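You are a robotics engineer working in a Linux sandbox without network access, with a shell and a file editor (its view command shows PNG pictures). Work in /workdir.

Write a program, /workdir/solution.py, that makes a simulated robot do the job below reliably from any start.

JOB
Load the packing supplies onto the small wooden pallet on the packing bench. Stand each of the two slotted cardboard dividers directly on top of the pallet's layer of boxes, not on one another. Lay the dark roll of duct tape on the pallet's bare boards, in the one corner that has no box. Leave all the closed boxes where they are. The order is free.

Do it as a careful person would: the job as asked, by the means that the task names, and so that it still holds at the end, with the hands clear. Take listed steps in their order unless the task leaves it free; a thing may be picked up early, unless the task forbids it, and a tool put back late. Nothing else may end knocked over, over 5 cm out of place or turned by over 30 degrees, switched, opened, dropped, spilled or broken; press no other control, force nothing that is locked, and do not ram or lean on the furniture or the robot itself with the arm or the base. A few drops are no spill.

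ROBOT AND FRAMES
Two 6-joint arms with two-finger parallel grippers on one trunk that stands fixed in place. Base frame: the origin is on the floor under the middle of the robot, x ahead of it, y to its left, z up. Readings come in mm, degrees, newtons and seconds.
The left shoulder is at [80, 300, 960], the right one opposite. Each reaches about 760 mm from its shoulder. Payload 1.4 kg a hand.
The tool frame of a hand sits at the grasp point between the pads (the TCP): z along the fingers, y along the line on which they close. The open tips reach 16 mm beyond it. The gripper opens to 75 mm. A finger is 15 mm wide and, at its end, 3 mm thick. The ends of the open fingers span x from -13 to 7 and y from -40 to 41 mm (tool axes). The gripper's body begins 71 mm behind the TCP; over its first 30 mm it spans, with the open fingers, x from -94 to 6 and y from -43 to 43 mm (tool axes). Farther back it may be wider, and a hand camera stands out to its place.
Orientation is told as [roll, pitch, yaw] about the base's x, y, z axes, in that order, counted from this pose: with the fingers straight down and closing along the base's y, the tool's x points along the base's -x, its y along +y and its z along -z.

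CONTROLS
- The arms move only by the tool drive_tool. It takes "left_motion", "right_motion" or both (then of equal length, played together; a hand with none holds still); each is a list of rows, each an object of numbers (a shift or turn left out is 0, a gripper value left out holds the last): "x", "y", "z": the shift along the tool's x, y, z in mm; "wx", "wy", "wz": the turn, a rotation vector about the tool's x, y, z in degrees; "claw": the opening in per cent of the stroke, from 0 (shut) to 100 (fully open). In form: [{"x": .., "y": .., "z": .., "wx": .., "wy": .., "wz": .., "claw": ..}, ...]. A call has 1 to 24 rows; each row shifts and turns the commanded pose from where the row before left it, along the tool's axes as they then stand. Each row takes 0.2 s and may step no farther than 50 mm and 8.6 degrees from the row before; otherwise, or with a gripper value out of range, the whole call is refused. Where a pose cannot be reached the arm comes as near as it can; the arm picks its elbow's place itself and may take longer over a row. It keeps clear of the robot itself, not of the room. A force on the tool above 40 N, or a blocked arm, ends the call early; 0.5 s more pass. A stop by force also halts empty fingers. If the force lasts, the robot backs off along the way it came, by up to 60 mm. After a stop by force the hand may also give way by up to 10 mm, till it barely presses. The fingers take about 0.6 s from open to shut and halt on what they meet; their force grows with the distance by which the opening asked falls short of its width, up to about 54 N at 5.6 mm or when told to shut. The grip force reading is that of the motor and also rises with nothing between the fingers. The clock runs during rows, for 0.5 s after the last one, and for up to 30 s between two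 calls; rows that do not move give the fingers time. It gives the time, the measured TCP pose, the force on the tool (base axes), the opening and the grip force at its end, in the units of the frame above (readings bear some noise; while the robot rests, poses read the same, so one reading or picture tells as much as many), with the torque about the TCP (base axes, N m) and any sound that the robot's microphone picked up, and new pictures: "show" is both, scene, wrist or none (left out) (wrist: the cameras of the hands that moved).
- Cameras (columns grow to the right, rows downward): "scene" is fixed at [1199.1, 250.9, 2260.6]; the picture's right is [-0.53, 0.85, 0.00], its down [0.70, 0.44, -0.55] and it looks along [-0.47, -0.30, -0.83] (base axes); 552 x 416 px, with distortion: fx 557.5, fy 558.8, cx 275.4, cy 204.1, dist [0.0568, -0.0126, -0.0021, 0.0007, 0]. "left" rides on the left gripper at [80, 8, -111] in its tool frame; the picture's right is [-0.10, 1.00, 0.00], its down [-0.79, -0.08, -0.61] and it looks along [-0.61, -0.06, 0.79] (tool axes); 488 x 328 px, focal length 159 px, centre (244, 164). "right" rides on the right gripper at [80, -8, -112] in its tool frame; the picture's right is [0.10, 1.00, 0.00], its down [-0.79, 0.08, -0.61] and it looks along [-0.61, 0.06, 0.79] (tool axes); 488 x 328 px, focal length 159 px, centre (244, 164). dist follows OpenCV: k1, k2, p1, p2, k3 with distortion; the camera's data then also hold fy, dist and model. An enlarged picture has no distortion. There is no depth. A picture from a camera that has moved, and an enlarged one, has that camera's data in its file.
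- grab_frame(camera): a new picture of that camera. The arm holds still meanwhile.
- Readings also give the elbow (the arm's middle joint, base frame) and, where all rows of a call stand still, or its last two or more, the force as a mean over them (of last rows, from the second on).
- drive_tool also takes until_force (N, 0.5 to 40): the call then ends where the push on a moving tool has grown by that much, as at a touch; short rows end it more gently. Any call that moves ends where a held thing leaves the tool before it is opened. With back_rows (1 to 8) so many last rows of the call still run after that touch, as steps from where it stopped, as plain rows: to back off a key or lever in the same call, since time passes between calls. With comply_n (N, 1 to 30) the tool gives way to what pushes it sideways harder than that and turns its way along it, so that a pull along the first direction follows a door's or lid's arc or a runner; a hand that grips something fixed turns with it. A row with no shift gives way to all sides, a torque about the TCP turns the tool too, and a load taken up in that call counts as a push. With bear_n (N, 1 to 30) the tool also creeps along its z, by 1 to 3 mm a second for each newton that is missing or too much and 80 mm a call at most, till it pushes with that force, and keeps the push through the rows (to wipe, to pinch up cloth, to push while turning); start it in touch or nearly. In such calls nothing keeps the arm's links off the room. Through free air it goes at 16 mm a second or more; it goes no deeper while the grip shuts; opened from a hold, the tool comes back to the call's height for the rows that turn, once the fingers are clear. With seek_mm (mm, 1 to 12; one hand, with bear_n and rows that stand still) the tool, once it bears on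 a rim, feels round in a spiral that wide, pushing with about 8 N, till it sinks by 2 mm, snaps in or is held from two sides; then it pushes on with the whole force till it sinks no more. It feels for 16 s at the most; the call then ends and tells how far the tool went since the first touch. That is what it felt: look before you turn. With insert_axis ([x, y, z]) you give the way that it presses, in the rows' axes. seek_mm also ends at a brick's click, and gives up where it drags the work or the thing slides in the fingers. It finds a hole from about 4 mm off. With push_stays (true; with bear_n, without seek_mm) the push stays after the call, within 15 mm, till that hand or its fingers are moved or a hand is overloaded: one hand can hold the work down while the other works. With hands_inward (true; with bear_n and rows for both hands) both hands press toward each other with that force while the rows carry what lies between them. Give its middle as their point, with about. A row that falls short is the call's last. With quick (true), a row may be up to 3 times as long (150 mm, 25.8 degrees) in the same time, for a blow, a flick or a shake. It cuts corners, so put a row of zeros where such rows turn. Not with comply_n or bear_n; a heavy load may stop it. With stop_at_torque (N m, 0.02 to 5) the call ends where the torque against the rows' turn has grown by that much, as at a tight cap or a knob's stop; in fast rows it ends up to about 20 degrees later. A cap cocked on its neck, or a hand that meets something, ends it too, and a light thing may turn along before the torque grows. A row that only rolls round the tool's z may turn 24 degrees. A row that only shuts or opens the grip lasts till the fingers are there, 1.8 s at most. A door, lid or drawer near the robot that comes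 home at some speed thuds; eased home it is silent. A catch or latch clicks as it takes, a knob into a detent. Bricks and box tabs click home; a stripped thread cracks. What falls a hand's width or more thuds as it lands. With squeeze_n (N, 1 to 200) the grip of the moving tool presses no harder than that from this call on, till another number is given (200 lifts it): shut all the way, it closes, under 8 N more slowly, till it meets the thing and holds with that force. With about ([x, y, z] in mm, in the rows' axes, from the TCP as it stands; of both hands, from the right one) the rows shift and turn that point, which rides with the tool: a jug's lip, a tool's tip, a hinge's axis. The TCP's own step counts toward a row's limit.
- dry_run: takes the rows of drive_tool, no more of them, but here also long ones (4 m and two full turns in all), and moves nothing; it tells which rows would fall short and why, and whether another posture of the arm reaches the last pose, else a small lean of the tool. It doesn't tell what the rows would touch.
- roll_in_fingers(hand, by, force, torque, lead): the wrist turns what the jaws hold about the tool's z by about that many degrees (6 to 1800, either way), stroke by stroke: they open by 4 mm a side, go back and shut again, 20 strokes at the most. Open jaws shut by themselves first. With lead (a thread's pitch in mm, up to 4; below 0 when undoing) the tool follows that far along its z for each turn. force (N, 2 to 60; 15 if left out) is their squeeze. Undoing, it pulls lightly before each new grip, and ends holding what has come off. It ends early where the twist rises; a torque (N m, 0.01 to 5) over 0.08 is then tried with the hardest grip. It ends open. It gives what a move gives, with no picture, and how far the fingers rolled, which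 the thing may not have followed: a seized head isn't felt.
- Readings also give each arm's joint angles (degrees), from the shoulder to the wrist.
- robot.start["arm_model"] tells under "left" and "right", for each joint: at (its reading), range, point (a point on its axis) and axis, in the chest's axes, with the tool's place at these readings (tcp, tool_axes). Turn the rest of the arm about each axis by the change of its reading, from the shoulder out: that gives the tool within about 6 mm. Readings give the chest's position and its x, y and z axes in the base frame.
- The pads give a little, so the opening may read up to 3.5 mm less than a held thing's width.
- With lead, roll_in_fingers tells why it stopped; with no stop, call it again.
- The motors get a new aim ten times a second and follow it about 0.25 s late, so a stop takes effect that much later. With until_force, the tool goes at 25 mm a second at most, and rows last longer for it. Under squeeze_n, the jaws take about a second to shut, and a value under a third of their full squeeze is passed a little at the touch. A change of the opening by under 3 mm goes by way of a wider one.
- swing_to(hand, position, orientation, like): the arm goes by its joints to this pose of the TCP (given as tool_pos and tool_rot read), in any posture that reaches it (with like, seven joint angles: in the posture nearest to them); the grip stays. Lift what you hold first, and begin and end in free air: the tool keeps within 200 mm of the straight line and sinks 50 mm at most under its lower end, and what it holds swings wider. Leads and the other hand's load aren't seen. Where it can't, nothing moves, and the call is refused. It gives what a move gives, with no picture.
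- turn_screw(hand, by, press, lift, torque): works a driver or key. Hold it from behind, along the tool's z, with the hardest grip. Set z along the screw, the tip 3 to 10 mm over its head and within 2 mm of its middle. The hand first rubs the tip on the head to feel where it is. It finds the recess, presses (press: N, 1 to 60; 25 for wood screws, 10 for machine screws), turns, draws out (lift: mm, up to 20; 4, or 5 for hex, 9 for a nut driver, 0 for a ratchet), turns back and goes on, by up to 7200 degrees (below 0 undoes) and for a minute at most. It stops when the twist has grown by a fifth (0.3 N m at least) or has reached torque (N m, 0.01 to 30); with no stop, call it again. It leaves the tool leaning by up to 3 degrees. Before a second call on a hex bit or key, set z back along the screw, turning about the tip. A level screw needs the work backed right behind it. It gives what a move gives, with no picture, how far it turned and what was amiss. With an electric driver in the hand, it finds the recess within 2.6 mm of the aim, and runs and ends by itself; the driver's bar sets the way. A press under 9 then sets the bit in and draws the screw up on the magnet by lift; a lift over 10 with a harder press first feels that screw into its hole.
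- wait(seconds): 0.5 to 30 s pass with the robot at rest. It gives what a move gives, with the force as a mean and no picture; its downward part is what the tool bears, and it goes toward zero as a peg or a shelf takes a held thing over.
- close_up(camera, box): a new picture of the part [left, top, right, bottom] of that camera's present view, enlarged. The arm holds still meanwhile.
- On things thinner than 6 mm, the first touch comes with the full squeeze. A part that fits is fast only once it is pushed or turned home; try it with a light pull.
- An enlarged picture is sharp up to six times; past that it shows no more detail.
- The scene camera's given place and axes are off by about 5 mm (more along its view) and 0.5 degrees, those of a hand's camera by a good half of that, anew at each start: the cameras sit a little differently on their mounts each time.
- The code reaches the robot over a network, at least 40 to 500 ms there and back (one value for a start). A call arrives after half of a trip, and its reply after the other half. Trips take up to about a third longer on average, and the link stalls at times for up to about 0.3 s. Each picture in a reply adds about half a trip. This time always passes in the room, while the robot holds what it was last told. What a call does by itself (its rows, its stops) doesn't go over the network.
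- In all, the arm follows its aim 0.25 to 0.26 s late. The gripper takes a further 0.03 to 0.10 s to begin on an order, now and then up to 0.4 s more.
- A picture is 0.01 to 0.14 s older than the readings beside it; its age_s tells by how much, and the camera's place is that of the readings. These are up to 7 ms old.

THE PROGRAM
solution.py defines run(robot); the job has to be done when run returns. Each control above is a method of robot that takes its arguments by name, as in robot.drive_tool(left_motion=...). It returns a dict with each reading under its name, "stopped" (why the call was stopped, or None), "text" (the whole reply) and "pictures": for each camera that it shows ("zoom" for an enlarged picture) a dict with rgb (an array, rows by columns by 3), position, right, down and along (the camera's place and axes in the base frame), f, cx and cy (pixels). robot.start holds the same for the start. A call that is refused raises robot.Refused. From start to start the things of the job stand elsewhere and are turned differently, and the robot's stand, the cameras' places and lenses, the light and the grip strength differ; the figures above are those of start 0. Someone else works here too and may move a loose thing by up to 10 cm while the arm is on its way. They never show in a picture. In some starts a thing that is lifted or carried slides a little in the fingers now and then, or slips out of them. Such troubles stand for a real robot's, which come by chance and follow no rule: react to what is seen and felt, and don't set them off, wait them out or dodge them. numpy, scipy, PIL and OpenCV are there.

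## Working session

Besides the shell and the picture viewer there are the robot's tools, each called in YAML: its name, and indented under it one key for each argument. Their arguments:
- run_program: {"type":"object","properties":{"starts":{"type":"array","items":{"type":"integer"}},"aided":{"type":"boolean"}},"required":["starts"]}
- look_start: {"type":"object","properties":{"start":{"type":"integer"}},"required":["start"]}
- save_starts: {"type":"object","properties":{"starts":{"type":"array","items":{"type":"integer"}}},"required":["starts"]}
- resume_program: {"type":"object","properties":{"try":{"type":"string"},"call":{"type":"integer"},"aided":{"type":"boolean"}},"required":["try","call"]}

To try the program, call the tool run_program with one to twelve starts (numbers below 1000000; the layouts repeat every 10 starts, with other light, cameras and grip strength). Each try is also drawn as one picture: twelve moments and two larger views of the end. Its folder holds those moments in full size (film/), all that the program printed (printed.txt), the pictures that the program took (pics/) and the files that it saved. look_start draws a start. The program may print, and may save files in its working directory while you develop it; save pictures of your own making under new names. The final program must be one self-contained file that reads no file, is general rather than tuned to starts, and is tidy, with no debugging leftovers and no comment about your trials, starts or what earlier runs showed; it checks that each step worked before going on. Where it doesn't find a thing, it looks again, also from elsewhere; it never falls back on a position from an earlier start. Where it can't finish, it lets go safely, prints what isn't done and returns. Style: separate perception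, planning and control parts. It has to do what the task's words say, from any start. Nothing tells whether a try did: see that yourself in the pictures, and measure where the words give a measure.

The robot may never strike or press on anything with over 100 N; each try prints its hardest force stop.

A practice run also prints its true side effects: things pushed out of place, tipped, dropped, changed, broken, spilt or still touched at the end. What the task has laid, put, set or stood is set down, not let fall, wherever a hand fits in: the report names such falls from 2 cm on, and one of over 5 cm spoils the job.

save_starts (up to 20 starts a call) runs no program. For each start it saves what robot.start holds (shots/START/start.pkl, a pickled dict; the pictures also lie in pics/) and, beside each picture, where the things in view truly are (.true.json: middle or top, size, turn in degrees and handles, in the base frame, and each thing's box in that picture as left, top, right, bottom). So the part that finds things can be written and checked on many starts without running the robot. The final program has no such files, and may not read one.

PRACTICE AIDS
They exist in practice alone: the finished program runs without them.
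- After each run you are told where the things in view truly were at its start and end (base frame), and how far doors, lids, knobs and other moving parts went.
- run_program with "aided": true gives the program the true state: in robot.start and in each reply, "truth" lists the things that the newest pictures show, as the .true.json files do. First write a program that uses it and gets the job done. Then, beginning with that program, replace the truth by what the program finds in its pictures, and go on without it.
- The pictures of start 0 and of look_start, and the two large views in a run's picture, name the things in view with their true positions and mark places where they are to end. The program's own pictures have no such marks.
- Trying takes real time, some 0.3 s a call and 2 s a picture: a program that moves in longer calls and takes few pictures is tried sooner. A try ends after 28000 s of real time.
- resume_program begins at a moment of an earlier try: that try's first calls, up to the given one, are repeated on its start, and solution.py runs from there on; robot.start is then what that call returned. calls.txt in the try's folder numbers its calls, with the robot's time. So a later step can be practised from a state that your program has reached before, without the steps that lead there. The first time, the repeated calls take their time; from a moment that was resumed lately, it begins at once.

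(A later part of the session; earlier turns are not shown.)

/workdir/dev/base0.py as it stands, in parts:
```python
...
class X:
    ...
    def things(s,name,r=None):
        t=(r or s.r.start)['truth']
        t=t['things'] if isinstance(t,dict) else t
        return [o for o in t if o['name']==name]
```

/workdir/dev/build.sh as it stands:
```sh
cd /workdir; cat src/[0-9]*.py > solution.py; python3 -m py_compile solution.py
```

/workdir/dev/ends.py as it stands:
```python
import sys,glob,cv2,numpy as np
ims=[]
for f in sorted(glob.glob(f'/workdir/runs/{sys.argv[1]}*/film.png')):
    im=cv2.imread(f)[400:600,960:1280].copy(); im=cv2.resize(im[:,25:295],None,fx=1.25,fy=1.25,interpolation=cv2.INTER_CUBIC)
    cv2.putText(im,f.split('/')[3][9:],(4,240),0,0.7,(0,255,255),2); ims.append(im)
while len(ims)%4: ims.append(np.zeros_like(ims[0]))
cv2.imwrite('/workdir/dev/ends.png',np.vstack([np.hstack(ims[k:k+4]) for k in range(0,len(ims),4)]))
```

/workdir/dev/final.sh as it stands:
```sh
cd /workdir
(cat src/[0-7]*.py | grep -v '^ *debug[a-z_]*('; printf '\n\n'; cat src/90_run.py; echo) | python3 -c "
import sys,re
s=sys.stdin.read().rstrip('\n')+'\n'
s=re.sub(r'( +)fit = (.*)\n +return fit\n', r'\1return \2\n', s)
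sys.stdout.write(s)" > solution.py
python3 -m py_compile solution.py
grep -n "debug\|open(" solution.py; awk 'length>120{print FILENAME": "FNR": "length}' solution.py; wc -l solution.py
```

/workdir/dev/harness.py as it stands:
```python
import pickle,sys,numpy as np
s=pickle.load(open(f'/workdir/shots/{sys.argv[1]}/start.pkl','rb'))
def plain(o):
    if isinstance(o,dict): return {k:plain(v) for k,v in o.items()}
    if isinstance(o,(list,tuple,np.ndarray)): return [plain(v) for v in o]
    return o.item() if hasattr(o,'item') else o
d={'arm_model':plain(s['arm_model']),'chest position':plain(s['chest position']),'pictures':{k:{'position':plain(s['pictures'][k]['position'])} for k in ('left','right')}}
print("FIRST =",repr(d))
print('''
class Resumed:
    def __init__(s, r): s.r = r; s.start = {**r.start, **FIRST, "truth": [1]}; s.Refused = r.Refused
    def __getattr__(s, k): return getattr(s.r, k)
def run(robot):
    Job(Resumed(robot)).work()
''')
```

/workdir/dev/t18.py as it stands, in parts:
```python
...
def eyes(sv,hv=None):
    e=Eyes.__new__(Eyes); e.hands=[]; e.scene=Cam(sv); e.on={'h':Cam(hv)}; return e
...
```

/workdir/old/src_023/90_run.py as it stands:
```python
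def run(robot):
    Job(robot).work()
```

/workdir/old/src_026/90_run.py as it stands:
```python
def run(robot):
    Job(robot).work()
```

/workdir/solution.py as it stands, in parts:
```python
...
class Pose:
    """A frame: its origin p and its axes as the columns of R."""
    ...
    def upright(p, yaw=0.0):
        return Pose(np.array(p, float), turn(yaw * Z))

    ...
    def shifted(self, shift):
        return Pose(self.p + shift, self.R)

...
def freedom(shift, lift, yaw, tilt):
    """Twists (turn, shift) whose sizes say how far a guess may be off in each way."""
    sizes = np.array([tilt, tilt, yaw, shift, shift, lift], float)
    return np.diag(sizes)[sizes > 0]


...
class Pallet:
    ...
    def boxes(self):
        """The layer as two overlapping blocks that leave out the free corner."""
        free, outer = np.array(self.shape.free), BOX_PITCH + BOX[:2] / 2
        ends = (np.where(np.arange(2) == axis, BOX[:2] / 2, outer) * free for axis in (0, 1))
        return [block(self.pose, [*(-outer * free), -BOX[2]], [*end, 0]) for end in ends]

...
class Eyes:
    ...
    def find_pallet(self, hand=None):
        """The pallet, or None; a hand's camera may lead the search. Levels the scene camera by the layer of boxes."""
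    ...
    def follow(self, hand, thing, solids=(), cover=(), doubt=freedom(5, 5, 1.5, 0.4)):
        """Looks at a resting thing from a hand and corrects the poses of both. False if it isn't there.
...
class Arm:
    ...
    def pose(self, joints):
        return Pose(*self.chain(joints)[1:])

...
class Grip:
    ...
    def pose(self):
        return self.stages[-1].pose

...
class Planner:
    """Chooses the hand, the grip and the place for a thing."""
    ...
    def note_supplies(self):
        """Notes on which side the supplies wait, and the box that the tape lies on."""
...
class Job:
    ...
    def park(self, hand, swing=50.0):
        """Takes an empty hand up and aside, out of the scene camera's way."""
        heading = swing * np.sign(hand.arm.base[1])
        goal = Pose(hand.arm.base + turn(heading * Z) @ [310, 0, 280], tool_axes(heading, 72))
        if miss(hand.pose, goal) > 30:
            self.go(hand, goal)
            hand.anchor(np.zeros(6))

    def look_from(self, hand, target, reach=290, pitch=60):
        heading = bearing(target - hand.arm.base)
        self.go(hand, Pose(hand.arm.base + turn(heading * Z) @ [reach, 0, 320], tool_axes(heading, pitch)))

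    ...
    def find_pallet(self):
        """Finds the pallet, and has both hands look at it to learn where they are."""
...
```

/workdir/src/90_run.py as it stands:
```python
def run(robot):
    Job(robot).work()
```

View /workdir/runs/034_start117/film.png

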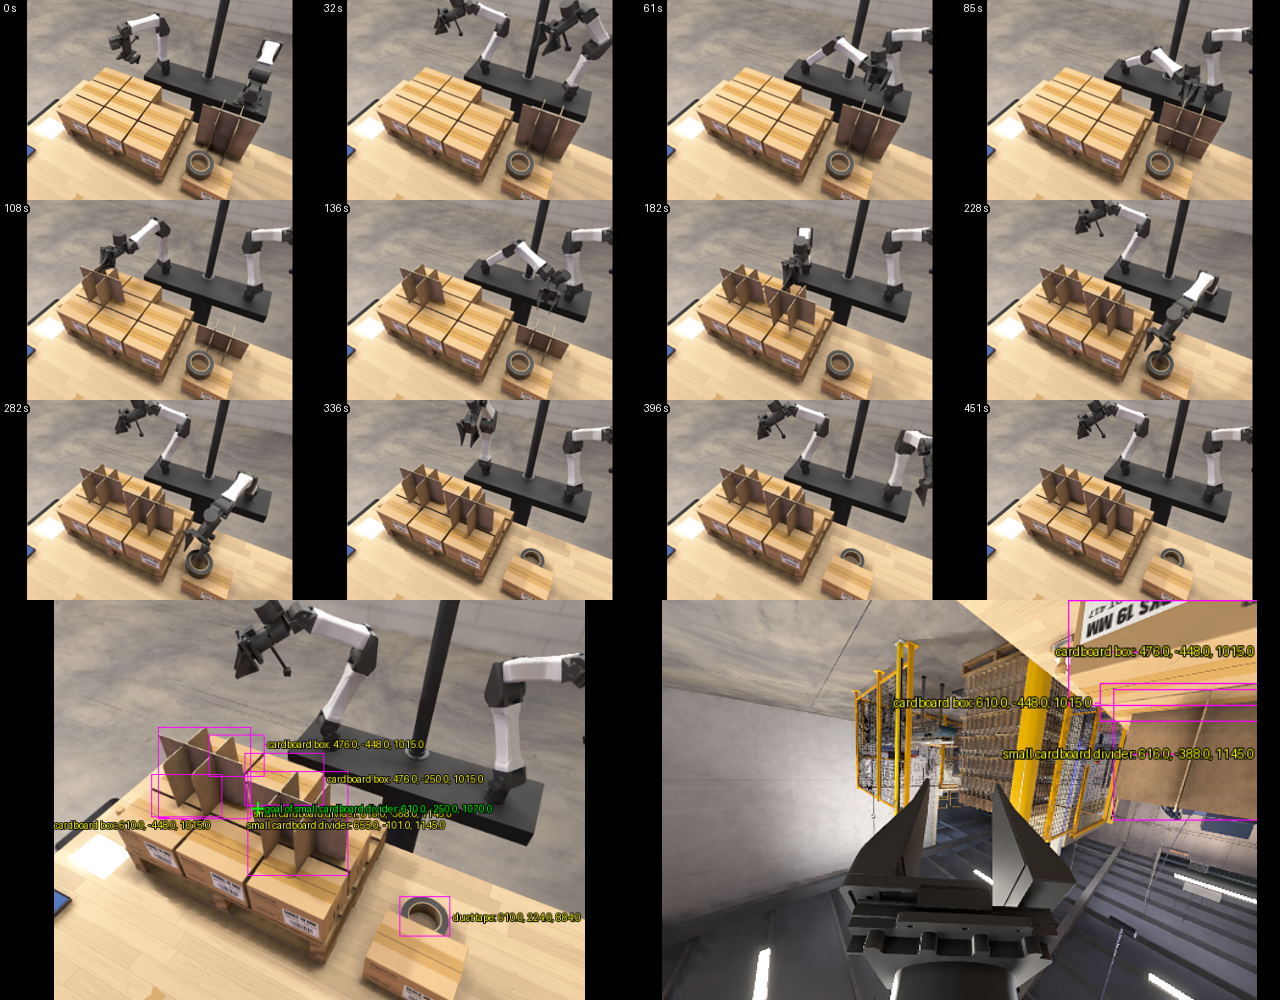

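```bash
cd /workdir && ls runs/034_start117 runs/034_start117/pics | head -80; cat runs/034_start117/debug.txt | cut -c1-220 | tail -80
```

```text
runs/034_start117:
calls.txt
debug.txt
film
film.png
fit000.jpg
fit001.jpg
fit002.jpg
fit003.jpg
fit004.jpg
fit005.jpg
fit006.jpg
fit007.jpg
fit008.jpg
fit009.jpg
fit010.jpg
fit011.jpg
fit012.jpg
fit013.jpg
fit014.jpg
fit015.jpg
fit016.jpg
fit017.jpg
fit018.jpg
fit019.jpg
fit020.jpg
moves.txt
pics
printed.txt
solution.py

runs/034_start117/pics:
266_scene.json
266_scene.png
267_zoom.json
267_zoom.png
269_zoom.json
269_zoom.png
272_right.json
272_right.png
273_scene.json
273_scene.png
274_zoom.json
274_zoom.png
279_left.json
279_left.png
282_left.json
282_left.png
286_scene.json
286_scene.png
287_zoom.json
287_zoom.png
288_zoom.json
288_zoom.png
289_zoom.json
289_zoom.png
290_zoom.json
290_zoom.png
291_zoom.json
291_zoom.png
292_zoom.json
292_zoom.png
293_zoom.json
293_zoom.png
299_scene.json
299_scene.png
300_zoom.json
300_zoom.png
303_right.json
303_right.png
304_zoom.json
304_zoom.png
314_left.json
314_left.png
318_scene.json
318_scene.png
319_zoom.json
319_zoom.png
320_zoom.json
320_zoom.png
0 layer (-1, 1) <[ 611.6 -251.2 1069.2] yaw 0.2 tilt 0.0 s 0.64 n 110>
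0 pallet [ 611.  -252.1 1068. ] 0.06 (-1, 1)
0 new way False
0 route right [ 349. -275. 1280.]
334 sight 0 layer <[ 562.5 -270.8  995.9] yaw -2.3 tilt 6.9 s 0.55 n 61> moved [-48.5 -18.7 -72.1] tcp in thing [-243.2  -16.7  254.8]
334 measure 1 layer <[ 611.  -251.9 1068.3] yaw 0.0 tilt 0.1 s 0.65 n 110> moved [0.  0.2 0.3]
334 learn right [ 1.  -6.9  2.3 16.7  5.2 44.7] 3.03 [ 0.4 -0.4 -1.2 -5.3  1.8 -0.6]
334 new way False
334 route right [ 259. -538. 1240.]
340 pallet [ 603.6 -250.2 1050. ] 0.06 (-1, 1)
340 new way False
340 route left [ 264.   94. 1280.]
345 sight 2 layer <[ 591.5 -249.5 1042.4] yaw 1.6 tilt 6.7 s 0.46 n 110> moved [-12.1   0.7  -7.6] tcp in thing [-339.7  337.4  221.8]
345 new way False
345 route left [ 243.  115. 1280.]
348 sight 3 layer <[ 591.1 -249.6 1039.3] yaw 1.8 tilt 6.7 s 0.45 n 110> moved [-12.6   0.6 -10.7] tcp in thing [-363.4  366.5  227.1]
348 new way False
348 route left [ 259.  537. 1240.]
354 pallet [ 603.6 -250.2 1050. ] 0.06 (-1, 1)
354 rough divider <[ 646.3 -101.6 1048.9] yaw -0.2 tilt 0.0 s 0.82 n 61> <[ 470.1 -191.9  842. ] yaw -5.1 tilt 0.0 s 0.70 n 13> <[ 606.3  -59.6 1049.3] yaw -90.4 tilt 0.0 s 0.61 n 58> <[640.5 -86.  991.3] yaw -91.1 tilt 
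354 measure 4 divider <[ 647.2 -101.7 1049.5] yaw -0.2 tilt 0.3 s 0.91 n 61> moved [ 0.9 -0.1  0.7]
354 measure 5 divider <[ 471.3 -194.2  837.8] yaw -0.8 tilt 1.2 s 0.59 n 12> moved [ 1.3 -2.2 -4.2]
354 measure 6 divider <[ 603.8  -61.2 1046.7] yaw -90.5 tilt 0.3 s 0.59 n 55> moved [-2.5 -1.6 -2.6]
354 rough divider <[ 608.8 -388.6 1049.4] yaw 0.5 tilt 0.0 s 0.82 n 56> <[ 607.2 -306.2 1048.9] yaw 0.6 tilt 0.0 s 0.49 n 52> <[ 424. -494.  840.] yaw 2.0 tilt 0.0 s 0.00 n 0> <[ 518.9 -395.7  948.9] yaw 1.0 tilt 0.0 s 0
354 measure 7 divider <[ 607.9 -390.3 1047.9] yaw 0.7 tilt 0.3 s 0.92 n 53> moved [-0.9 -1.7 -1.5]
354 measure 8 divider <[ 605.2 -309.7 1045.3] yaw 0.4 tilt 0.2 s 0.55 n 49> moved [-2.  -3.5 -3.5]
354 measure 9 divider <[ 555.4 -353.4  993.4] yaw -0.6 tilt 2.0 s 0.40 n 45> moved [0.9 3.1 3.9]
354 rough tape <[601.6 223.2 838.3] yaw 0.0 tilt 0.0 s 0.46 n 80> <[670.3 227.6 946.6] yaw 0.0 tilt 0.0 s 0.22 n 79> <[ 819.4   32.4 1052.3] yaw 0.0 tilt 0.0 s 0.12 n 79> <[814.7  19.  952. ] yaw 0.0 tilt 0.0 s 0.18 n 63
354 measure 10 tape <[600.6 223.  837.3] yaw 0.0 tilt 0.4 s 0.51 n 80> moved [-1.1 -0.2 -0.9]
354 new way False
354 route right [ 140. -600. 1240.]
371 new way False
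371 route left [ 140.  599. 1240.]
373 rough tape <[601.4 223.1 838.1] yaw 0.0 tilt 0.0 s 0.46 n 80> <[670.7 227.9 947. ] yaw 0.0 tilt 0.0 s 0.21 n 79> <[ 818.8   31.9 1051.9] yaw 0.0 tilt 0.0 s 0.14 n 79> <[814.   18.9 953.3] yaw 0.0 tilt 0.0 s 0.21 n 63
373 measure 11 tape <[600.9 222.9 837.6] yaw 0.0 tilt 0.3 s 0.51 n 80> moved [-0.5 -0.2 -0.5]
373 new way False
373 route right [ 350. -300. 1280.]
382 rough tape <[641.7 238.1 947.9] yaw 0.0 tilt 0.0 s 0.55 n 65> <[ 535.   -51.2 1052.3] yaw 0.0 tilt 0.0 s 0.22 n 75> <[794.3 455.3 835.2] yaw 0.0 tilt 0.0 s 0.22 n 65> <[ 479.9 -283.9 1054.4] yaw 0.0 tilt 0.0 s 0.23 n
382 measure 12 tape <[657.1 247.8 943.4] yaw -0.0 tilt 8.8 s 0.88 n 69> moved [15.4  9.6 -4.5]
382 new way False
382 route right [ 259. -538. 1240.]
389 new way False
389 route left [ 259.  537. 1240.]
392 survey divider True [ 647.2 -101.7 1049.5] -0; divider True [ 607.9 -390.3 1047.9] 1; tape True [657.1 247.8 943.4] -0;
392 plan tape [657.1 247.8 943.4] left [ -9.9 -44.8  37.1] pitch 36.00 [465.4 -45.4 940. ] -34.94
394 new way False
394 route left [ 379.  438. 1182.] [ 555.  219. 1061.]
400 sight 13 tape <[ 653.2  254.2 1000.4] yaw 0.7 tilt 11.8 s 0.33 n 71> moved [-3.9  6.4 57. ] tcp in thing [-81.1 -35.6  80.7]
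400 PRINT Setback: the tape is not where it was.
400 new way False
400 route left [ 468.  316. 1120.] [ 259.  537. 1240.]
407 measure 14 divider <[ 647.2 -101.7 1049.6] yaw -0.2 tilt 0.3 s 0.91 n 61> moved [0. 0. 0.]
407 measure 15 divider <[ 607.8 -390.3 1047.8] yaw 0.7 tilt 0.3 s 0.92 n 53> moved [-0.1 -0.1 -0.1]
407 measure 16 tape <[666.8 226.8 938. ] yaw -0.2 tilt 8.4 s 0.19 n 77> moved [  9.8 -20.9  -5.4]
407 rough tape <[600. 222. 840.] yaw 0.0 tilt 0.0 s 0.00 n 0> <[671.4 219.2 947.2] yaw 0.0 tilt 0.0 s 0.21 n 79> <[ 819.4   32.7 1052.7] yaw 0.0 tilt 0.0 s 0.14 n 79> <[813.7  19.1 952.7] yaw 0.0 tilt 0.0 s 0.20 n 63> <[
407 new way False
407 route right [ 140. -600. 1240.]
415 new way False
415 route left [ 140.  599. 1240.]
418 measure 17 tape <[666.7 227.  938. ] yaw -0.1 tilt 8.4 s 0.19 n 77> moved [  9.6 -20.8  -5.5]
418 rough tape <[600. 222. 840.] yaw 0.0 tilt 0.0 s 0.00 n 0> <[671.2 227.6 947.2] yaw 0.0 tilt 0.0 s 0.21 n 79> <[ 814.4   27.  1049.5] yaw 0.0 tilt 0.0 s 0.14 n 79> <[814.1  19.  953.6] yaw 0.0 tilt 0.0 s 0.23 n 63> <[
418 new way False
418 route right [ 274. -104. 1280.]
428 measure 18 tape <[667.9 246.5 947.2] yaw 0.1 tilt 8.2 s 0.15 n 72> moved [10.9 -1.3  3.8]
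428 rough tape <[ 509.9  129.9 1054.5] yaw 0.0 tilt 0.0 s 0.34 n 73> <[ 487.9  107.4 1059.4] yaw 0.0 tilt 0.0 s 0.24 n 75> <[678.1 346.5 947.4] yaw 0.0 tilt 0.0 s 0.56 n 56> <[608.1 266.  953. ] yaw 0.0 tilt 0.0 s 0.15 n
428 measure 19 tape <[667.2 328.5 955.4] yaw -0.1 tilt 4.5 s 0.27 n 79> moved [-11. -18.   8.]
428 new way False
428 route right [ 259. -538. 1240.]
438 new way False
438 route left [ 349.  275. 1280.]
442 measure 20 tape <[641.3 238.3 938.8] yaw -0.4 tilt 11.3 s 0.16 n 66> moved [-15.8  -9.4  -4.6]
442 rough tape <[562.    4.6 949.4] yaw 0.0 tilt 0.0 s 0.24 n 42> <[ 724. -334.  840.] yaw 0.0 tilt 0.0 s 0.00 n 0> <[737.5 283.5 951.7] yaw 0.0 tilt 0.0 s 0.26 n 79> <[ 440.3   33.  1047.9] yaw 0.0 tilt 0.0 s 0.19 n 67>
442 new way False
442 route left [ 259.  537. 1240.]
450 survey divider True [ 647.2 -101.7 1049.6] -0; divider True [ 607.8 -390.3 1047.8] 1; tape False None 0;
450 PRINT Not done: tape not seen at the last look.
```

```bash
cd /workdir && cat > dev/midway.py <<'EOF'

def _find_pallet(self):
    for hand in self.hands:
        self.park(hand)
    self.pallet = self.eyes.find_pallet()
    self.planner = Planner(self.hands, self.pallet, self.things)
    self.planner.side, self.planner.known = 1.0, 800
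    for thing, p in zip(self.things, ([655., -101, 1070], [616., -388, 1070], [716., 182, 970])):
        thing.pose, thing.seen, thing.tries = Pose.upright(np.array(p) + self.pallet.pose.p - [610, -250, 1070]), True, 1
    self.planner.note_supplies()
    self.things[2].pose = self.things[2].pose.shifted([-32, 0, 0]); self.things[2].tries = 3
    for hand in self.hands:
        self.look_from(hand, self.pallet.pose.p, 290)
        self.eyes.follow(hand, self.things[1 if hand.side == "right" else 0], self.pallet.boxes(), self.pallet.boxes(), freedom(2, 2, 1, 0.4))
        self.park(hand)
Job.find_pallet = _find_pallet
EOF
sh dev/build.sh && python3 dev/harness.py 117 >> solution.py && cat dev/midway.py >> solution.py && python3 -c "import solution"
```

```text
(no output)
```

resume_program:
  try: "027_start117"
  call: 229

```text
start 117: the program ran to its end; ended at 435 s after 94 calls; force stops 0; side effects: none; picture: runs/035_start117/film.png
truly, at the start (base frame, mm): small cardboard divider middle [520.0, 230.0, 1085.0], turned -90.0 degrees; pallet stack top [610.0, -250.0, 1070.0], turned -90.0 degrees; small cardboard divider middle [520.0, 229.0, 935.0], turned -90.0 degrees; duct tape middle [716.0, 182.0, 994.0], turned -91.0 degrees; free pallet corner top [475.0, -50.0, 960.0], turned -90.0 degrees; cardboard box middle [476.0, -448.0, 1015.0], turned -90.0 degrees; cardboard box middle [476.0, -250.0, 1015.0], turned -90.0 degrees; cardboard box middle [610.0, -448.0, 1015.0], turned -90.0 degrees; cardboard box middle [610.0, -250.0, 1015.0], turned -91.0 degrees; small wooden pallet middle [610.0, -250.0, 910.0], turned -90.0 degrees; cardboard box middle [730.0, 230.0, 915.0], turned -90.0 degrees
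truly, at the end (base frame, mm): small cardboard divider middle [616.0, -388.0, 1145.0], turned -90.0 degrees; small cardboard divider middle [655.0, -101.0, 1145.0], turned -90.0 degrees; duct tape middle [474.0, -46.0, 984.0], turned -165.0 degrees; cardboard box middle [476.0, -448.0, 1015.0], turned -90.0 degrees; cardboard box middle [476.0, -250.0, 1015.0], turned -90.0 degrees; cardboard box middle [610.0, -448.0, 1015.0], turned -90.0 degrees
Done: both dividers stand on the boxes and the tape lies in the free corner.
```

View /workdir/runs/035_start117/film.png

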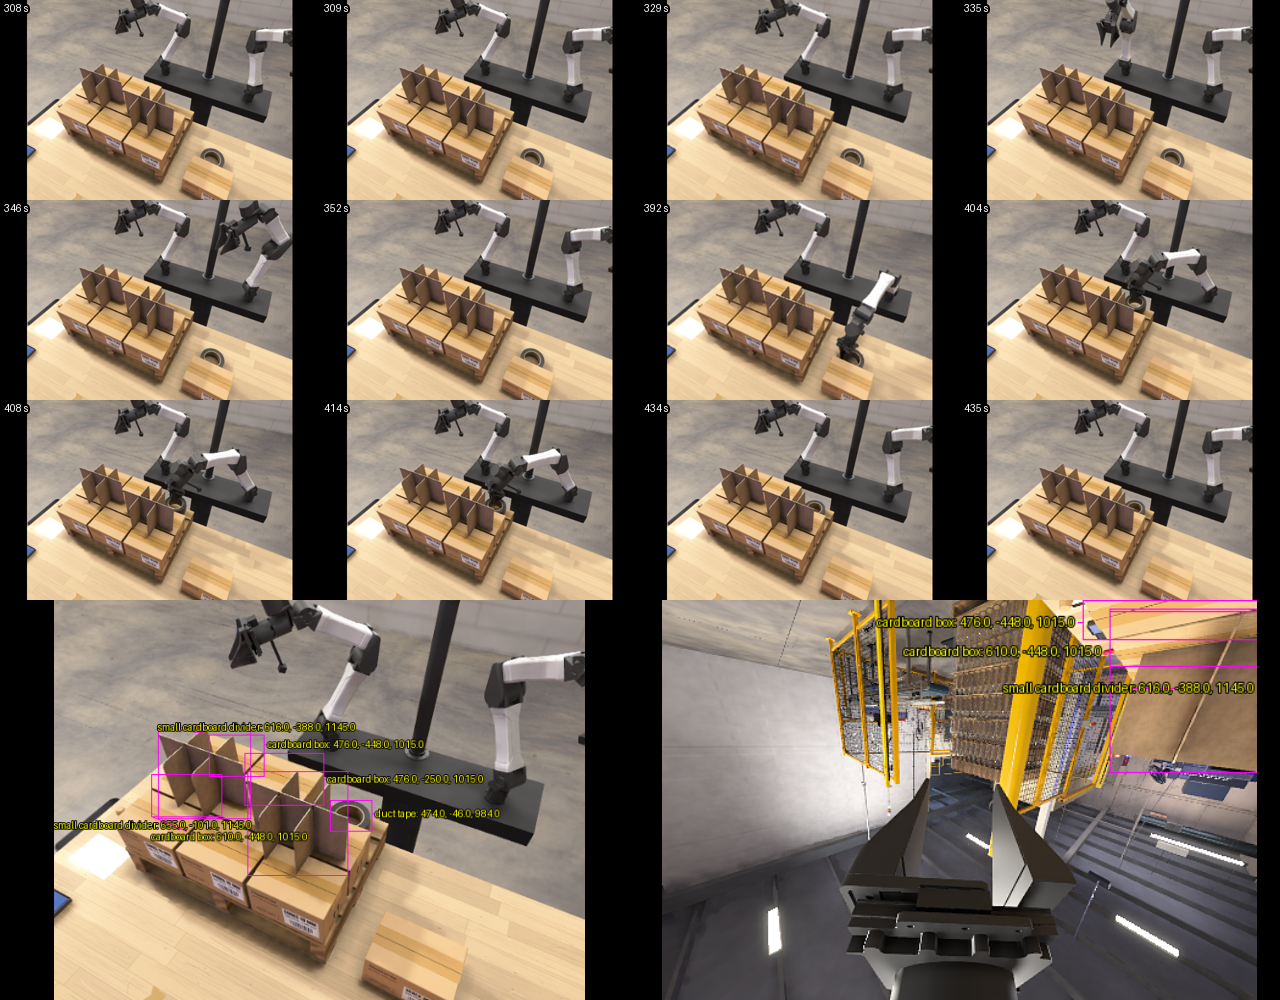

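```bash
cd /workdir && sh dev/final.sh && cmp solution.py old/final_033_candidate.py && echo same
```

```text
1691 solution.py
same
```

run_program:
  starts: [150,151,152,153,154,155,156,157,158,159,160,161]
  aided: false

```text
start 150: the program ran to its end; ended at 285 s after 216 calls; force stops 0; side effects: none; picture: runs/036_start150/film.png
truly, at the start (base frame, mm): small cardboard divider middle [520.0, 180.0, 1085.0], turned -90.0 degrees; pallet stack top [610.0, -300.0, 1070.0], turned -90.0 degrees; small cardboard divider middle [520.0, 179.0, 935.0], turned -90.0 degrees; duct tape middle [730.0, 151.0, 994.0], turned -3.0 degrees; free pallet corner top [475.0, -100.0, 960.0], turned -90.0 degrees; cardboard box middle [476.0, -498.0, 1015.0], turned -90.0 degrees; cardboard box middle [476.0, -300.0, 1015.0], turned -90.0 degrees; cardboard box middle [610.0, -498.0, 1015.0], turned -90.0 degrees; cardboard box middle [610.0, -300.0, 1015.0], turned -91.0 degrees; small wooden pallet middle [610.0, -300.0, 910.0], turned -90.0 degrees
truly, at the end (base frame, mm): small cardboard divider middle [616.0, -438.0, 1145.0], turned -90.0 degrees; pallet stack top [610.0, -300.0, 1070.0], turned -90.0 degrees; small cardboard divider middle [671.0, -187.0, 1145.0], turned -72.0 degrees; duct tape middle [476.0, -97.0, 984.0], turned -43.0 degrees; free pallet corner top [475.0, -100.0, 960.0], turned -90.0 degrees; cardboard box middle [476.0, -498.0, 1015.0], turned -90.0 degrees; cardboard box middle [476.0, -300.0, 1015.0], turned -90.0 degrees; cardboard box middle [610.0, -498.0, 1015.0], turned -90.0 degrees
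Done: both dividers stand on the boxes and the tape lies in the free corner.

start 151: the program ran to its end; ended at 278 s after 233 calls; force stops 0; side effects: none; picture: runs/036_start151/film.png
truly, at the start (base frame, mm): small cardboard divider middle [520.0, 230.0, 1085.0], turned -90.0 degrees; pallet stack top [610.0, -250.0, 1070.0], turned -90.0 degrees; small cardboard divider middle [520.0, 229.0, 935.0], turned -90.0 degrees; duct tape middle [729.0, 265.0, 994.0], turned -75.0 degrees; free pallet corner top [475.0, -50.0, 960.0], turned -90.0 degrees; cardboard box middle [476.0, -448.0, 1015.0], turned -90.0 degrees; cardboard box middle [476.0, -250.0, 1015.0], turned -90.0 degrees; cardboard box middle [610.0, -448.0, 1015.0], turned -90.0 degrees; cardboard box middle [610.0, -250.0, 1015.0], turned -91.0 degrees; small wooden pallet middle [610.0, -250.0, 910.0], turned -90.0 degrees; cardboard box middle [730.0, 230.0, 915.0], turned -90.0 degrees
truly, at the end (base frame, mm): small cardboard divider middle [614.0, -387.0, 1145.0], turned -90.0 degrees; small cardboard divider middle [673.0, -138.0, 1145.0], turned -75.0 degrees; duct tape middle [477.0, -49.0, 984.0], turned -109.0 degrees; free pallet corner top [475.0, -50.0, 960.0], turned -90.0 degrees; cardboard box middle [476.0, -448.0, 1015.0], turned -90.0 degrees; cardboard box middle [476.0, -250.0, 1015.0], turned -90.0 degrees; cardboard box middle [610.0, -448.0, 1015.0], turned -90.0 degrees
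truly, parts that move: right case flap turns from 0 (shut) to 165 (open) degrees: 125 at the start, 125 to 125 on the way, 125 at the end
Done: both dividers stand on the boxes and the tape lies in the free corner.

start 152: the program ran to its end; ended at 289 s after 233 calls; force stops 0; side effects: none; picture: runs/036_start152/film.png
truly, at the start (base frame, mm): small cardboard divider middle [520.0, 230.0, 1085.0], turned -90.0 degrees; pallet stack top [610.0, -250.0, 1070.0], turned -90.0 degrees; small cardboard divider middle [520.0, 229.0, 935.0], turned -90.0 degrees; duct tape middle [743.0, 231.0, 994.0], turned 18.0 degrees; free pallet corner top [475.0, -50.0, 960.0], turned -90.0 degrees; cardboard box middle [476.0, -448.0, 1015.0], turned -90.0 degrees; cardboard box middle [476.0, -250.0, 1015.0], turned -90.0 degrees; cardboard box middle [610.0, -448.0, 1015.0], turned -90.0 degrees; cardboard box middle [610.0, -250.0, 1015.0], turned -91.0 degrees; small wooden pallet middle [610.0, -250.0, 910.0], turned -90.0 degrees; cardboard box middle [730.0, 230.0, 915.0], turned -90.0 degrees
truly, at the end (base frame, mm): small cardboard divider middle [614.0, -389.0, 1145.0], turned -91.0 degrees; small cardboard divider middle [676.0, -147.0, 1145.0], turned -75.0 degrees; duct tape middle [480.0, -46.0, 984.0], turned -14.0 degrees; free pallet corner top [475.0, -50.0, 960.0], turned -90.0 degrees; cardboard box middle [476.0, -448.0, 1015.0], turned -90.0 degrees; cardboard box middle [476.0, -250.0, 1015.0], turned -90.0 degrees; cardboard box middle [610.0, -448.0, 1015.0], turned -90.0 degrees
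truly, parts that move: right case flap turns from 0 (shut) to 165 (open) degrees: 125 at the start, 125 to 125 on the way, 125 at the end
Done: both dividers stand on the boxes and the tape lies in the free corner.

start 153: the program ran to its end; ended at 285 s after 226 calls; force stops 0; side effects: none; picture: runs/036_start153/film.png
truly, at the start (base frame, mm): small cardboard divider middle [520.0, 230.0, 1085.0], turned -90.0 degrees; pallet stack top [610.0, -250.0, 1070.0], turned -90.0 degrees; small cardboard divider middle [520.0, 229.0, 935.0], turned -90.0 degrees; duct tape middle [732.0, 255.0, 994.0], turned -14.0 degrees; free pallet corner top [475.0, -50.0, 960.0], turned -90.0 degrees; cardboard box middle [476.0, -448.0, 1015.0], turned -90.0 degrees; cardboard box middle [476.0, -250.0, 1015.0], turned -90.0 degrees; cardboard box middle [610.0, -448.0, 1015.0], turned -90.0 degrees; cardboard box middle [610.0, -250.0, 1015.0], turned -91.0 degrees; small wooden pallet middle [610.0, -250.0, 910.0], turned -90.0 degrees; cardboard box middle [730.0, 230.0, 915.0], turned -90.0 degrees
truly, at the end (base frame, mm): small cardboard divider middle [617.0, -388.0, 1145.0], turned -90.0 degrees; small cardboard divider middle [675.0, -130.0, 1145.0], turned -75.0 degrees; duct tape middle [476.0, -49.0, 984.0], turned -52.0 degrees; free pallet corner top [475.0, -50.0, 960.0], turned -90.0 degrees; cardboard box middle [476.0, -448.0, 1015.0], turned -90.0 degrees; cardboard box middle [476.0, -250.0, 1015.0], turned -90.0 degrees; cardboard box middle [610.0, -448.0, 1015.0], turned -90.0 degrees
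truly, parts that move: right case flap turns from 0 (shut) to 165 (open) degrees: 125 at the start, 125 to 125 on the way, 125 at the end
Done: both dividers stand on the boxes and the tape lies in the free corner.

start 154: the program ran to its end; ended at 295 s after 228 calls; force stops 0; side effects: none; picture: runs/036_start154/film.png
truly, at the start (base frame, mm): small cardboard divider middle [470.0, 180.0, 1085.0], turned -90.0 degrees; pallet stack top [560.0, -300.0, 1070.0], turned -90.0 degrees; small cardboard divider middle [470.0, 179.0, 935.0], turned -90.0 degrees; duct tape middle [684.0, 214.0, 994.0], turned 73.0 degrees; free pallet corner top [425.0, -100.0, 960.0], turned -90.0 degrees; cardboard box middle [426.0, -498.0, 1015.0], turned -90.0 degrees; cardboard box middle [426.0, -300.0, 1015.0], turned -90.0 degrees; cardboard box middle [560.0, -498.0, 1015.0], turned -90.0 degrees; cardboard box middle [560.0, -300.0, 1015.0], turned -91.0 degrees; small wooden pallet middle [560.0, -300.0, 910.0], turned -90.0 degrees; cardboard box middle [680.0, 180.0, 915.0], turned -90.0 degrees
truly, at the end (base frame, mm): small cardboard divider middle [561.0, -437.0, 1145.0], turned -90.0 degrees; pallet stack top [560.0, -300.0, 1070.0], turned -90.0 degrees; small cardboard divider middle [621.0, -188.0, 1145.0], turned -75.0 degrees; duct tape middle [424.0, -99.0, 984.0], turned 27.0 degrees; free pallet corner top [425.0, -100.0, 960.0], turned -90.0 degrees; cardboard box middle [426.0, -498.0, 1015.0], turned -90.0 degrees; cardboard box middle [426.0, -300.0, 1015.0], turned -90.0 degrees; cardboard box middle [560.0, -498.0, 1015.0], turned -90.0 degrees
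truly, parts that move: right case flap turns from 0 (shut) to 165 (open) degrees: 125 at the start, 125 to 125 on the way, 125 at the end
Done: both dividers stand on the boxes and the tape lies in the free corner.

start 155: the program ran to its end; ended at 490 s after 334 calls; force stops 0; side effects: none; picture: runs/036_start155/film.png
truly, at the start (base frame, mm): small cardboard divider middle [570.0, 180.0, 1085.0], turned -90.0 degrees; pallet stack top [660.0, -300.0, 1070.0], turned -90.0 degrees; small cardboard divider middle [570.0, 179.0, 935.0], turned -90.0 degrees; duct tape middle [776.0, 200.0, 994.0], turned -90.0 degrees; free pallet corner top [525.0, -100.0, 960.0], turned -90.0 degrees; cardboard box middle [526.0, -300.0, 1015.0], turned -90.0 degrees; cardboard box middle [526.0, -498.0, 1015.0], turned -90.0 degrees; small wooden pallet middle [660.0, -300.0, 910.0], turned -90.0 degrees; cardboard box middle [660.0, -300.0, 1015.0], turned -91.0 degrees; cardboard box middle [780.0, 180.0, 915.0], turned -90.0 degrees; cardboard box middle [660.0, -498.0, 1015.0], turned -90.0 degrees; cardboard box middle [660.0, -102.0, 1015.0], turned -90.0 degrees
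truly, at the end (base frame, mm): small cardboard divider middle [661.0, -440.0, 1145.0], turned -90.0 degrees; pallet stack top [660.0, -300.0, 1070.0], turned -90.0 degrees; small cardboard divider middle [717.0, -189.0, 1145.0], turned -74.0 degrees; duct tape middle [528.0, -100.0, 984.0], turned -150.0 degrees; free pallet corner top [525.0, -100.0, 960.0], turned -90.0 degrees; cardboard box middle [526.0, -498.0, 1015.0], turned -90.0 degrees; cardboard box middle [526.0, -300.0, 1015.0], turned -90.0 degrees
truly, parts that move: right case flap turns from 0 (shut) to 165 (open) degrees: 125 at the start, 125 to 125 on the way, 125 at the end
The tape sits loosely in the fingers and is put back for a new grip.
Done: both dividers stand on the boxes and the tape lies in the free corner.

start 156: the program ran to its end; ended at 297 s after 226 calls; force stops 0; side effects: none; picture: runs/036_start156/film.png
truly, at the start (base frame, mm): small cardboard divider middle [520.0, 230.0, 1085.0], turned -90.0 degrees; pallet stack top [610.0, -250.0, 1070.0], turned -90.0 degrees; small cardboard divider middle [520.0, 229.0, 935.0], turned -90.0 degrees; duct tape middle [722.0, 276.0, 994.0], turned -94.0 degrees; free pallet corner top [475.0, -50.0, 960.0], turned -90.0 degrees; cardboard box middle [476.0, -448.0, 1015.0], turned -90.0 degrees; cardboard box middle [476.0, -250.0, 1015.0], turned -90.0 degrees; cardboard box middle [610.0, -448.0, 1015.0], turned -90.0 degrees; cardboard box middle [610.0, -250.0, 1015.0], turned -91.0 degrees; small wooden pallet middle [610.0, -250.0, 910.0], turned -90.0 degrees; cardboard box middle [730.0, 230.0, 915.0], turned -90.0 degrees
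truly, at the end (base frame, mm): small cardboard divider middle [615.0, -386.0, 1145.0], turned -90.0 degrees; small cardboard divider middle [675.0, -136.0, 1145.0], turned -75.0 degrees; duct tape middle [477.0, -46.0, 984.0], turned -126.0 degrees; free pallet corner top [475.0, -50.0, 960.0], turned -90.0 degrees; cardboard box middle [476.0, -448.0, 1015.0], turned -90.0 degrees; cardboard box middle [476.0, -250.0, 1015.0], turned -90.0 degrees; cardboard box middle [610.0, -448.0, 1015.0], turned -90.0 degrees
truly, parts that move: right case flap turns from 0 (shut) to 165 (open) degrees: 125 at the start, 125 to 125 on the way, 125 at the end
Done: both dividers stand on the boxes and the tape lies in the free corner.

start 157: the program ran to its end; ended at 297 s after 237 calls; force stops 0; side effects: none; picture: runs/036_start157/film.png
truly, at the start (base frame, mm): small cardboard divider middle [520.0, 230.0, 1085.0], turned -90.0 degrees; pallet stack top [610.0, -250.0, 1070.0], turned -90.0 degrees; small cardboard divider middle [520.0, 229.0, 935.0], turned -90.0 degrees; duct tape middle [716.0, 182.0, 994.0], turned -91.0 degrees; free pallet corner top [475.0, -50.0, 960.0], turned -90.0 degrees; cardboard box middle [476.0, -448.0, 1015.0], turned -90.0 degrees; cardboard box middle [476.0, -250.0, 1015.0], turned -90.0 degrees; cardboard box middle [610.0, -448.0, 1015.0], turned -90.0 degrees; cardboard box middle [610.0, -250.0, 1015.0], turned -91.0 degrees; small wooden pallet middle [610.0, -250.0, 910.0], turned -90.0 degrees; cardboard box middle [730.0, 230.0, 915.0], turned -90.0 degrees
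truly, at the end (base frame, mm): small cardboard divider middle [610.0, -391.0, 1145.0], turned -91.0 degrees; small cardboard divider middle [670.0, -149.0, 1145.0], turned -75.0 degrees; duct tape middle [476.0, -49.0, 984.0], turned -125.0 degrees; free pallet corner top [475.0, -50.0, 960.0], turned -90.0 degrees; cardboard box middle [476.0, -448.0, 1015.0], turned -90.0 degrees; cardboard box middle [476.0, -250.0, 1015.0], turned -90.0 degrees; cardboard box middle [610.0, -448.0, 1015.0], turned -90.0 degrees
Done: both dividers stand on the boxes and the tape lies in the free corner.

start 158: the program ran to its end; ended at 335 s after 224 calls; force stops 0; side effects: none; picture: runs/036_start158/film.png
truly, at the start (base frame, mm): small cardboard divider middle [470.0, 180.0, 1085.0], turned -90.0 degrees; pallet stack top [560.0, -300.0, 1070.0], turned -90.0 degrees; small cardboard divider middle [470.0, 179.0, 935.0], turned -90.0 degrees; duct tape middle [682.0, 201.0, 994.0], turned -6.0 degrees; free pallet corner top [425.0, -100.0, 960.0], turned -90.0 degrees; cardboard box middle [426.0, -498.0, 1015.0], turned -90.0 degrees; cardboard box middle [426.0, -300.0, 1015.0], turned -90.0 degrees; cardboard box middle [560.0, -498.0, 1015.0], turned -90.0 degrees; cardboard box middle [560.0, -300.0, 1015.0], turned -91.0 degrees; small wooden pallet middle [560.0, -300.0, 910.0], turned -90.0 degrees; cardboard box middle [680.0, 180.0, 915.0], turned -90.0 degrees
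truly, at the end (base frame, mm): small cardboard divider middle [568.0, -438.0, 1145.0], turned -90.0 degrees; small cardboard divider middle [626.0, -187.0, 1145.0], turned -75.0 degrees; duct tape middle [428.0, -100.0, 984.0], turned -40.0 degrees; cardboard box middle [426.0, -498.0, 1015.0], turned -90.0 degrees; cardboard box middle [426.0, -300.0, 1015.0], turned -90.0 degrees; cardboard box middle [560.0, -498.0, 1015.0], turned -90.0 degrees; cardboard box middle [560.0, -300.0, 1015.0], turned -91.0 degrees
truly, parts that move: right case flap turns from 0 (shut) to 165 (open) degrees: 125 at the start, 125 to 125 on the way, 125 at the end
Done: both dividers stand on the boxes and the tape lies in the free corner.

start 159: the program ran to its end; ended at 357 s after 267 calls; force stops 0; side effects: none; picture: runs/036_start159/film.png
truly, at the start (base frame, mm): small cardboard divider middle [520.0, 230.0, 1085.0], turned -90.0 degrees; pallet stack top [610.0, -250.0, 1070.0], turned -90.0 degrees; small cardboard divider middle [520.0, 229.0, 935.0], turned -90.0 degrees; duct tape middle [727.0, 205.0, 994.0], turned 93.0 degrees; free pallet corner top [475.0, -50.0, 960.0], turned -90.0 degrees; cardboard box middle [476.0, -448.0, 1015.0], turned -90.0 degrees; cardboard box middle [476.0, -250.0, 1015.0], turned -90.0 degrees; cardboard box middle [610.0, -448.0, 1015.0], turned -90.0 degrees; cardboard box middle [610.0, -250.0, 1015.0], turned -91.0 degrees; small wooden pallet middle [610.0, -250.0, 910.0], turned -90.0 degrees; cardboard box middle [730.0, 230.0, 915.0], turned -90.0 degrees
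truly, at the end (base frame, mm): small cardboard divider middle [617.0, -388.0, 1145.0], turned -90.0 degrees; small cardboard divider middle [674.0, -138.0, 1145.0], turned -75.0 degrees; duct tape middle [475.0, -47.0, 984.0], turned 23.0 degrees; free pallet corner top [475.0, -50.0, 960.0], turned -90.0 degrees; cardboard box middle [476.0, -448.0, 1015.0], turned -90.0 degrees; cardboard box middle [476.0, -250.0, 1015.0], turned -90.0 degrees; cardboard box middle [610.0, -448.0, 1015.0], turned -90.0 degrees
Setback: the left hand was stopped: stopped in row 3 (left hand): the held thing left the tool; the commanded pose is now the measured one.
Done: both dividers stand on the boxes and the tape lies in the free corner.

start 160: the program ran to its end; ended at 308 s after 235 calls; force stops 0; side effects: none; picture: runs/036_start160/film.png
truly, at the start (base frame, mm): small cardboard divider middle [520.0, 180.0, 1085.0], turned -90.0 degrees; pallet stack top [610.0, -300.0, 1070.0], turned -90.0 degrees; small cardboard divider middle [520.0, 179.0, 935.0], turned -90.0 degrees; duct tape middle [730.0, 151.0, 994.0], turned -3.0 degrees; free pallet corner top [475.0, -100.0, 960.0], turned -90.0 degrees; cardboard box middle [476.0, -498.0, 1015.0], turned -90.0 degrees; cardboard box middle [476.0, -300.0, 1015.0], turned -90.0 degrees; cardboard box middle [610.0, -498.0, 1015.0], turned -90.0 degrees; cardboard box middle [610.0, -300.0, 1015.0], turned -91.0 degrees; small wooden pallet middle [610.0, -300.0, 910.0], turned -90.0 degrees
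truly, at the end (base frame, mm): small cardboard divider middle [612.0, -435.0, 1145.0], turned -92.0 degrees; small cardboard divider middle [674.0, -182.0, 1145.0], turned -76.0 degrees; duct tape middle [477.0, -97.0, 984.0], turned -35.0 degrees; free pallet corner top [475.0, -100.0, 960.0], turned -90.0 degrees; cardboard box middle [476.0, -498.0, 1015.0], turned -90.0 degrees; cardboard box middle [476.0, -300.0, 1015.0], turned -90.0 degrees; cardboard box middle [610.0, -498.0, 1015.0], turned -90.0 degrees
Setback: the divider is not where it was.
Done: both dividers stand on the boxes and the tape lies in the free corner.

start 161: the program ran to its end; ended at 379 s after 221 calls; force stops 0; side effects: none; picture: runs/036_start161/film.png
truly, at the start (base frame, mm): small cardboard divider middle [520.0, 230.0, 1085.0], turned -90.0 degrees; pallet stack top [610.0, -250.0, 1070.0], turned -90.0 degrees; small cardboard divider middle [520.0, 229.0, 935.0], turned -90.0 degrees; duct tape middle [729.0, 265.0, 994.0], turned -75.0 degrees; free pallet corner top [475.0, -50.0, 960.0], turned -90.0 degrees; cardboard box middle [476.0, -448.0, 1015.0], turned -90.0 degrees; cardboard box middle [476.0, -250.0, 1015.0], turned -90.0 degrees; cardboard box middle [610.0, -448.0, 1015.0], turned -90.0 degrees; cardboard box middle [610.0, -250.0, 1015.0], turned -91.0 degrees; small wooden pallet middle [610.0, -250.0, 910.0], turned -90.0 degrees; cardboard box middle [730.0, 230.0, 915.0], turned -90.0 degrees
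truly, at the end (base frame, mm): small cardboard divider middle [612.0, -391.0, 1145.0], turned -91.0 degrees; small cardboard divider middle [677.0, -137.0, 1145.0], turned -73.0 degrees; duct tape middle [479.0, -49.0, 984.0], turned -115.0 degrees; free pallet corner top [475.0, -50.0, 960.0], turned -90.0 degrees; cardboard box middle [476.0, -448.0, 1015.0], turned -90.0 degrees; cardboard box middle [610.0, -448.0, 1015.0], turned -90.0 degrees; cardboard box middle [476.0, -250.0, 1015.0], turned -90.0 degrees
truly, parts that move: right case flap turns from 0 (shut) to 165 (open) degrees: 125 at the start, 125 to 125 on the way, 125 at the end
Done: both dividers stand on the boxes and the tape lies in the free corner.
```

```bash
cd /workdir && python3 dev/ends.py 036 && for s in 155 159 160; do echo == $s; cat runs/036_start$s/printed.txt; ls runs/036_start$s; done; cmp solution.py runs/036_start150/solution.py && echo same
```

```text
== 155
The tape sits loosely in the fingers and is put back for a new grip.
Done: both dividers stand on the boxes and the tape lies in the free corner.
calls.txt
film
film.png
pics
printed.txt
solution.py
== 159
Setback: the left hand was stopped: stopped in row 3 (left hand): the held thing left the tool; the commanded pose is now the measured one.
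Done: both dividers stand on the boxes and the tape lies in the free corner.
calls.txt
film
film.png
pics
printed.txt
solution.py
== 160
Setback: the divider is not where it was.
Done: both dividers stand on the boxes and the tape lies in the free corner.
calls.txt
film
film.png
pics
printed.txt
solution.py
same
```

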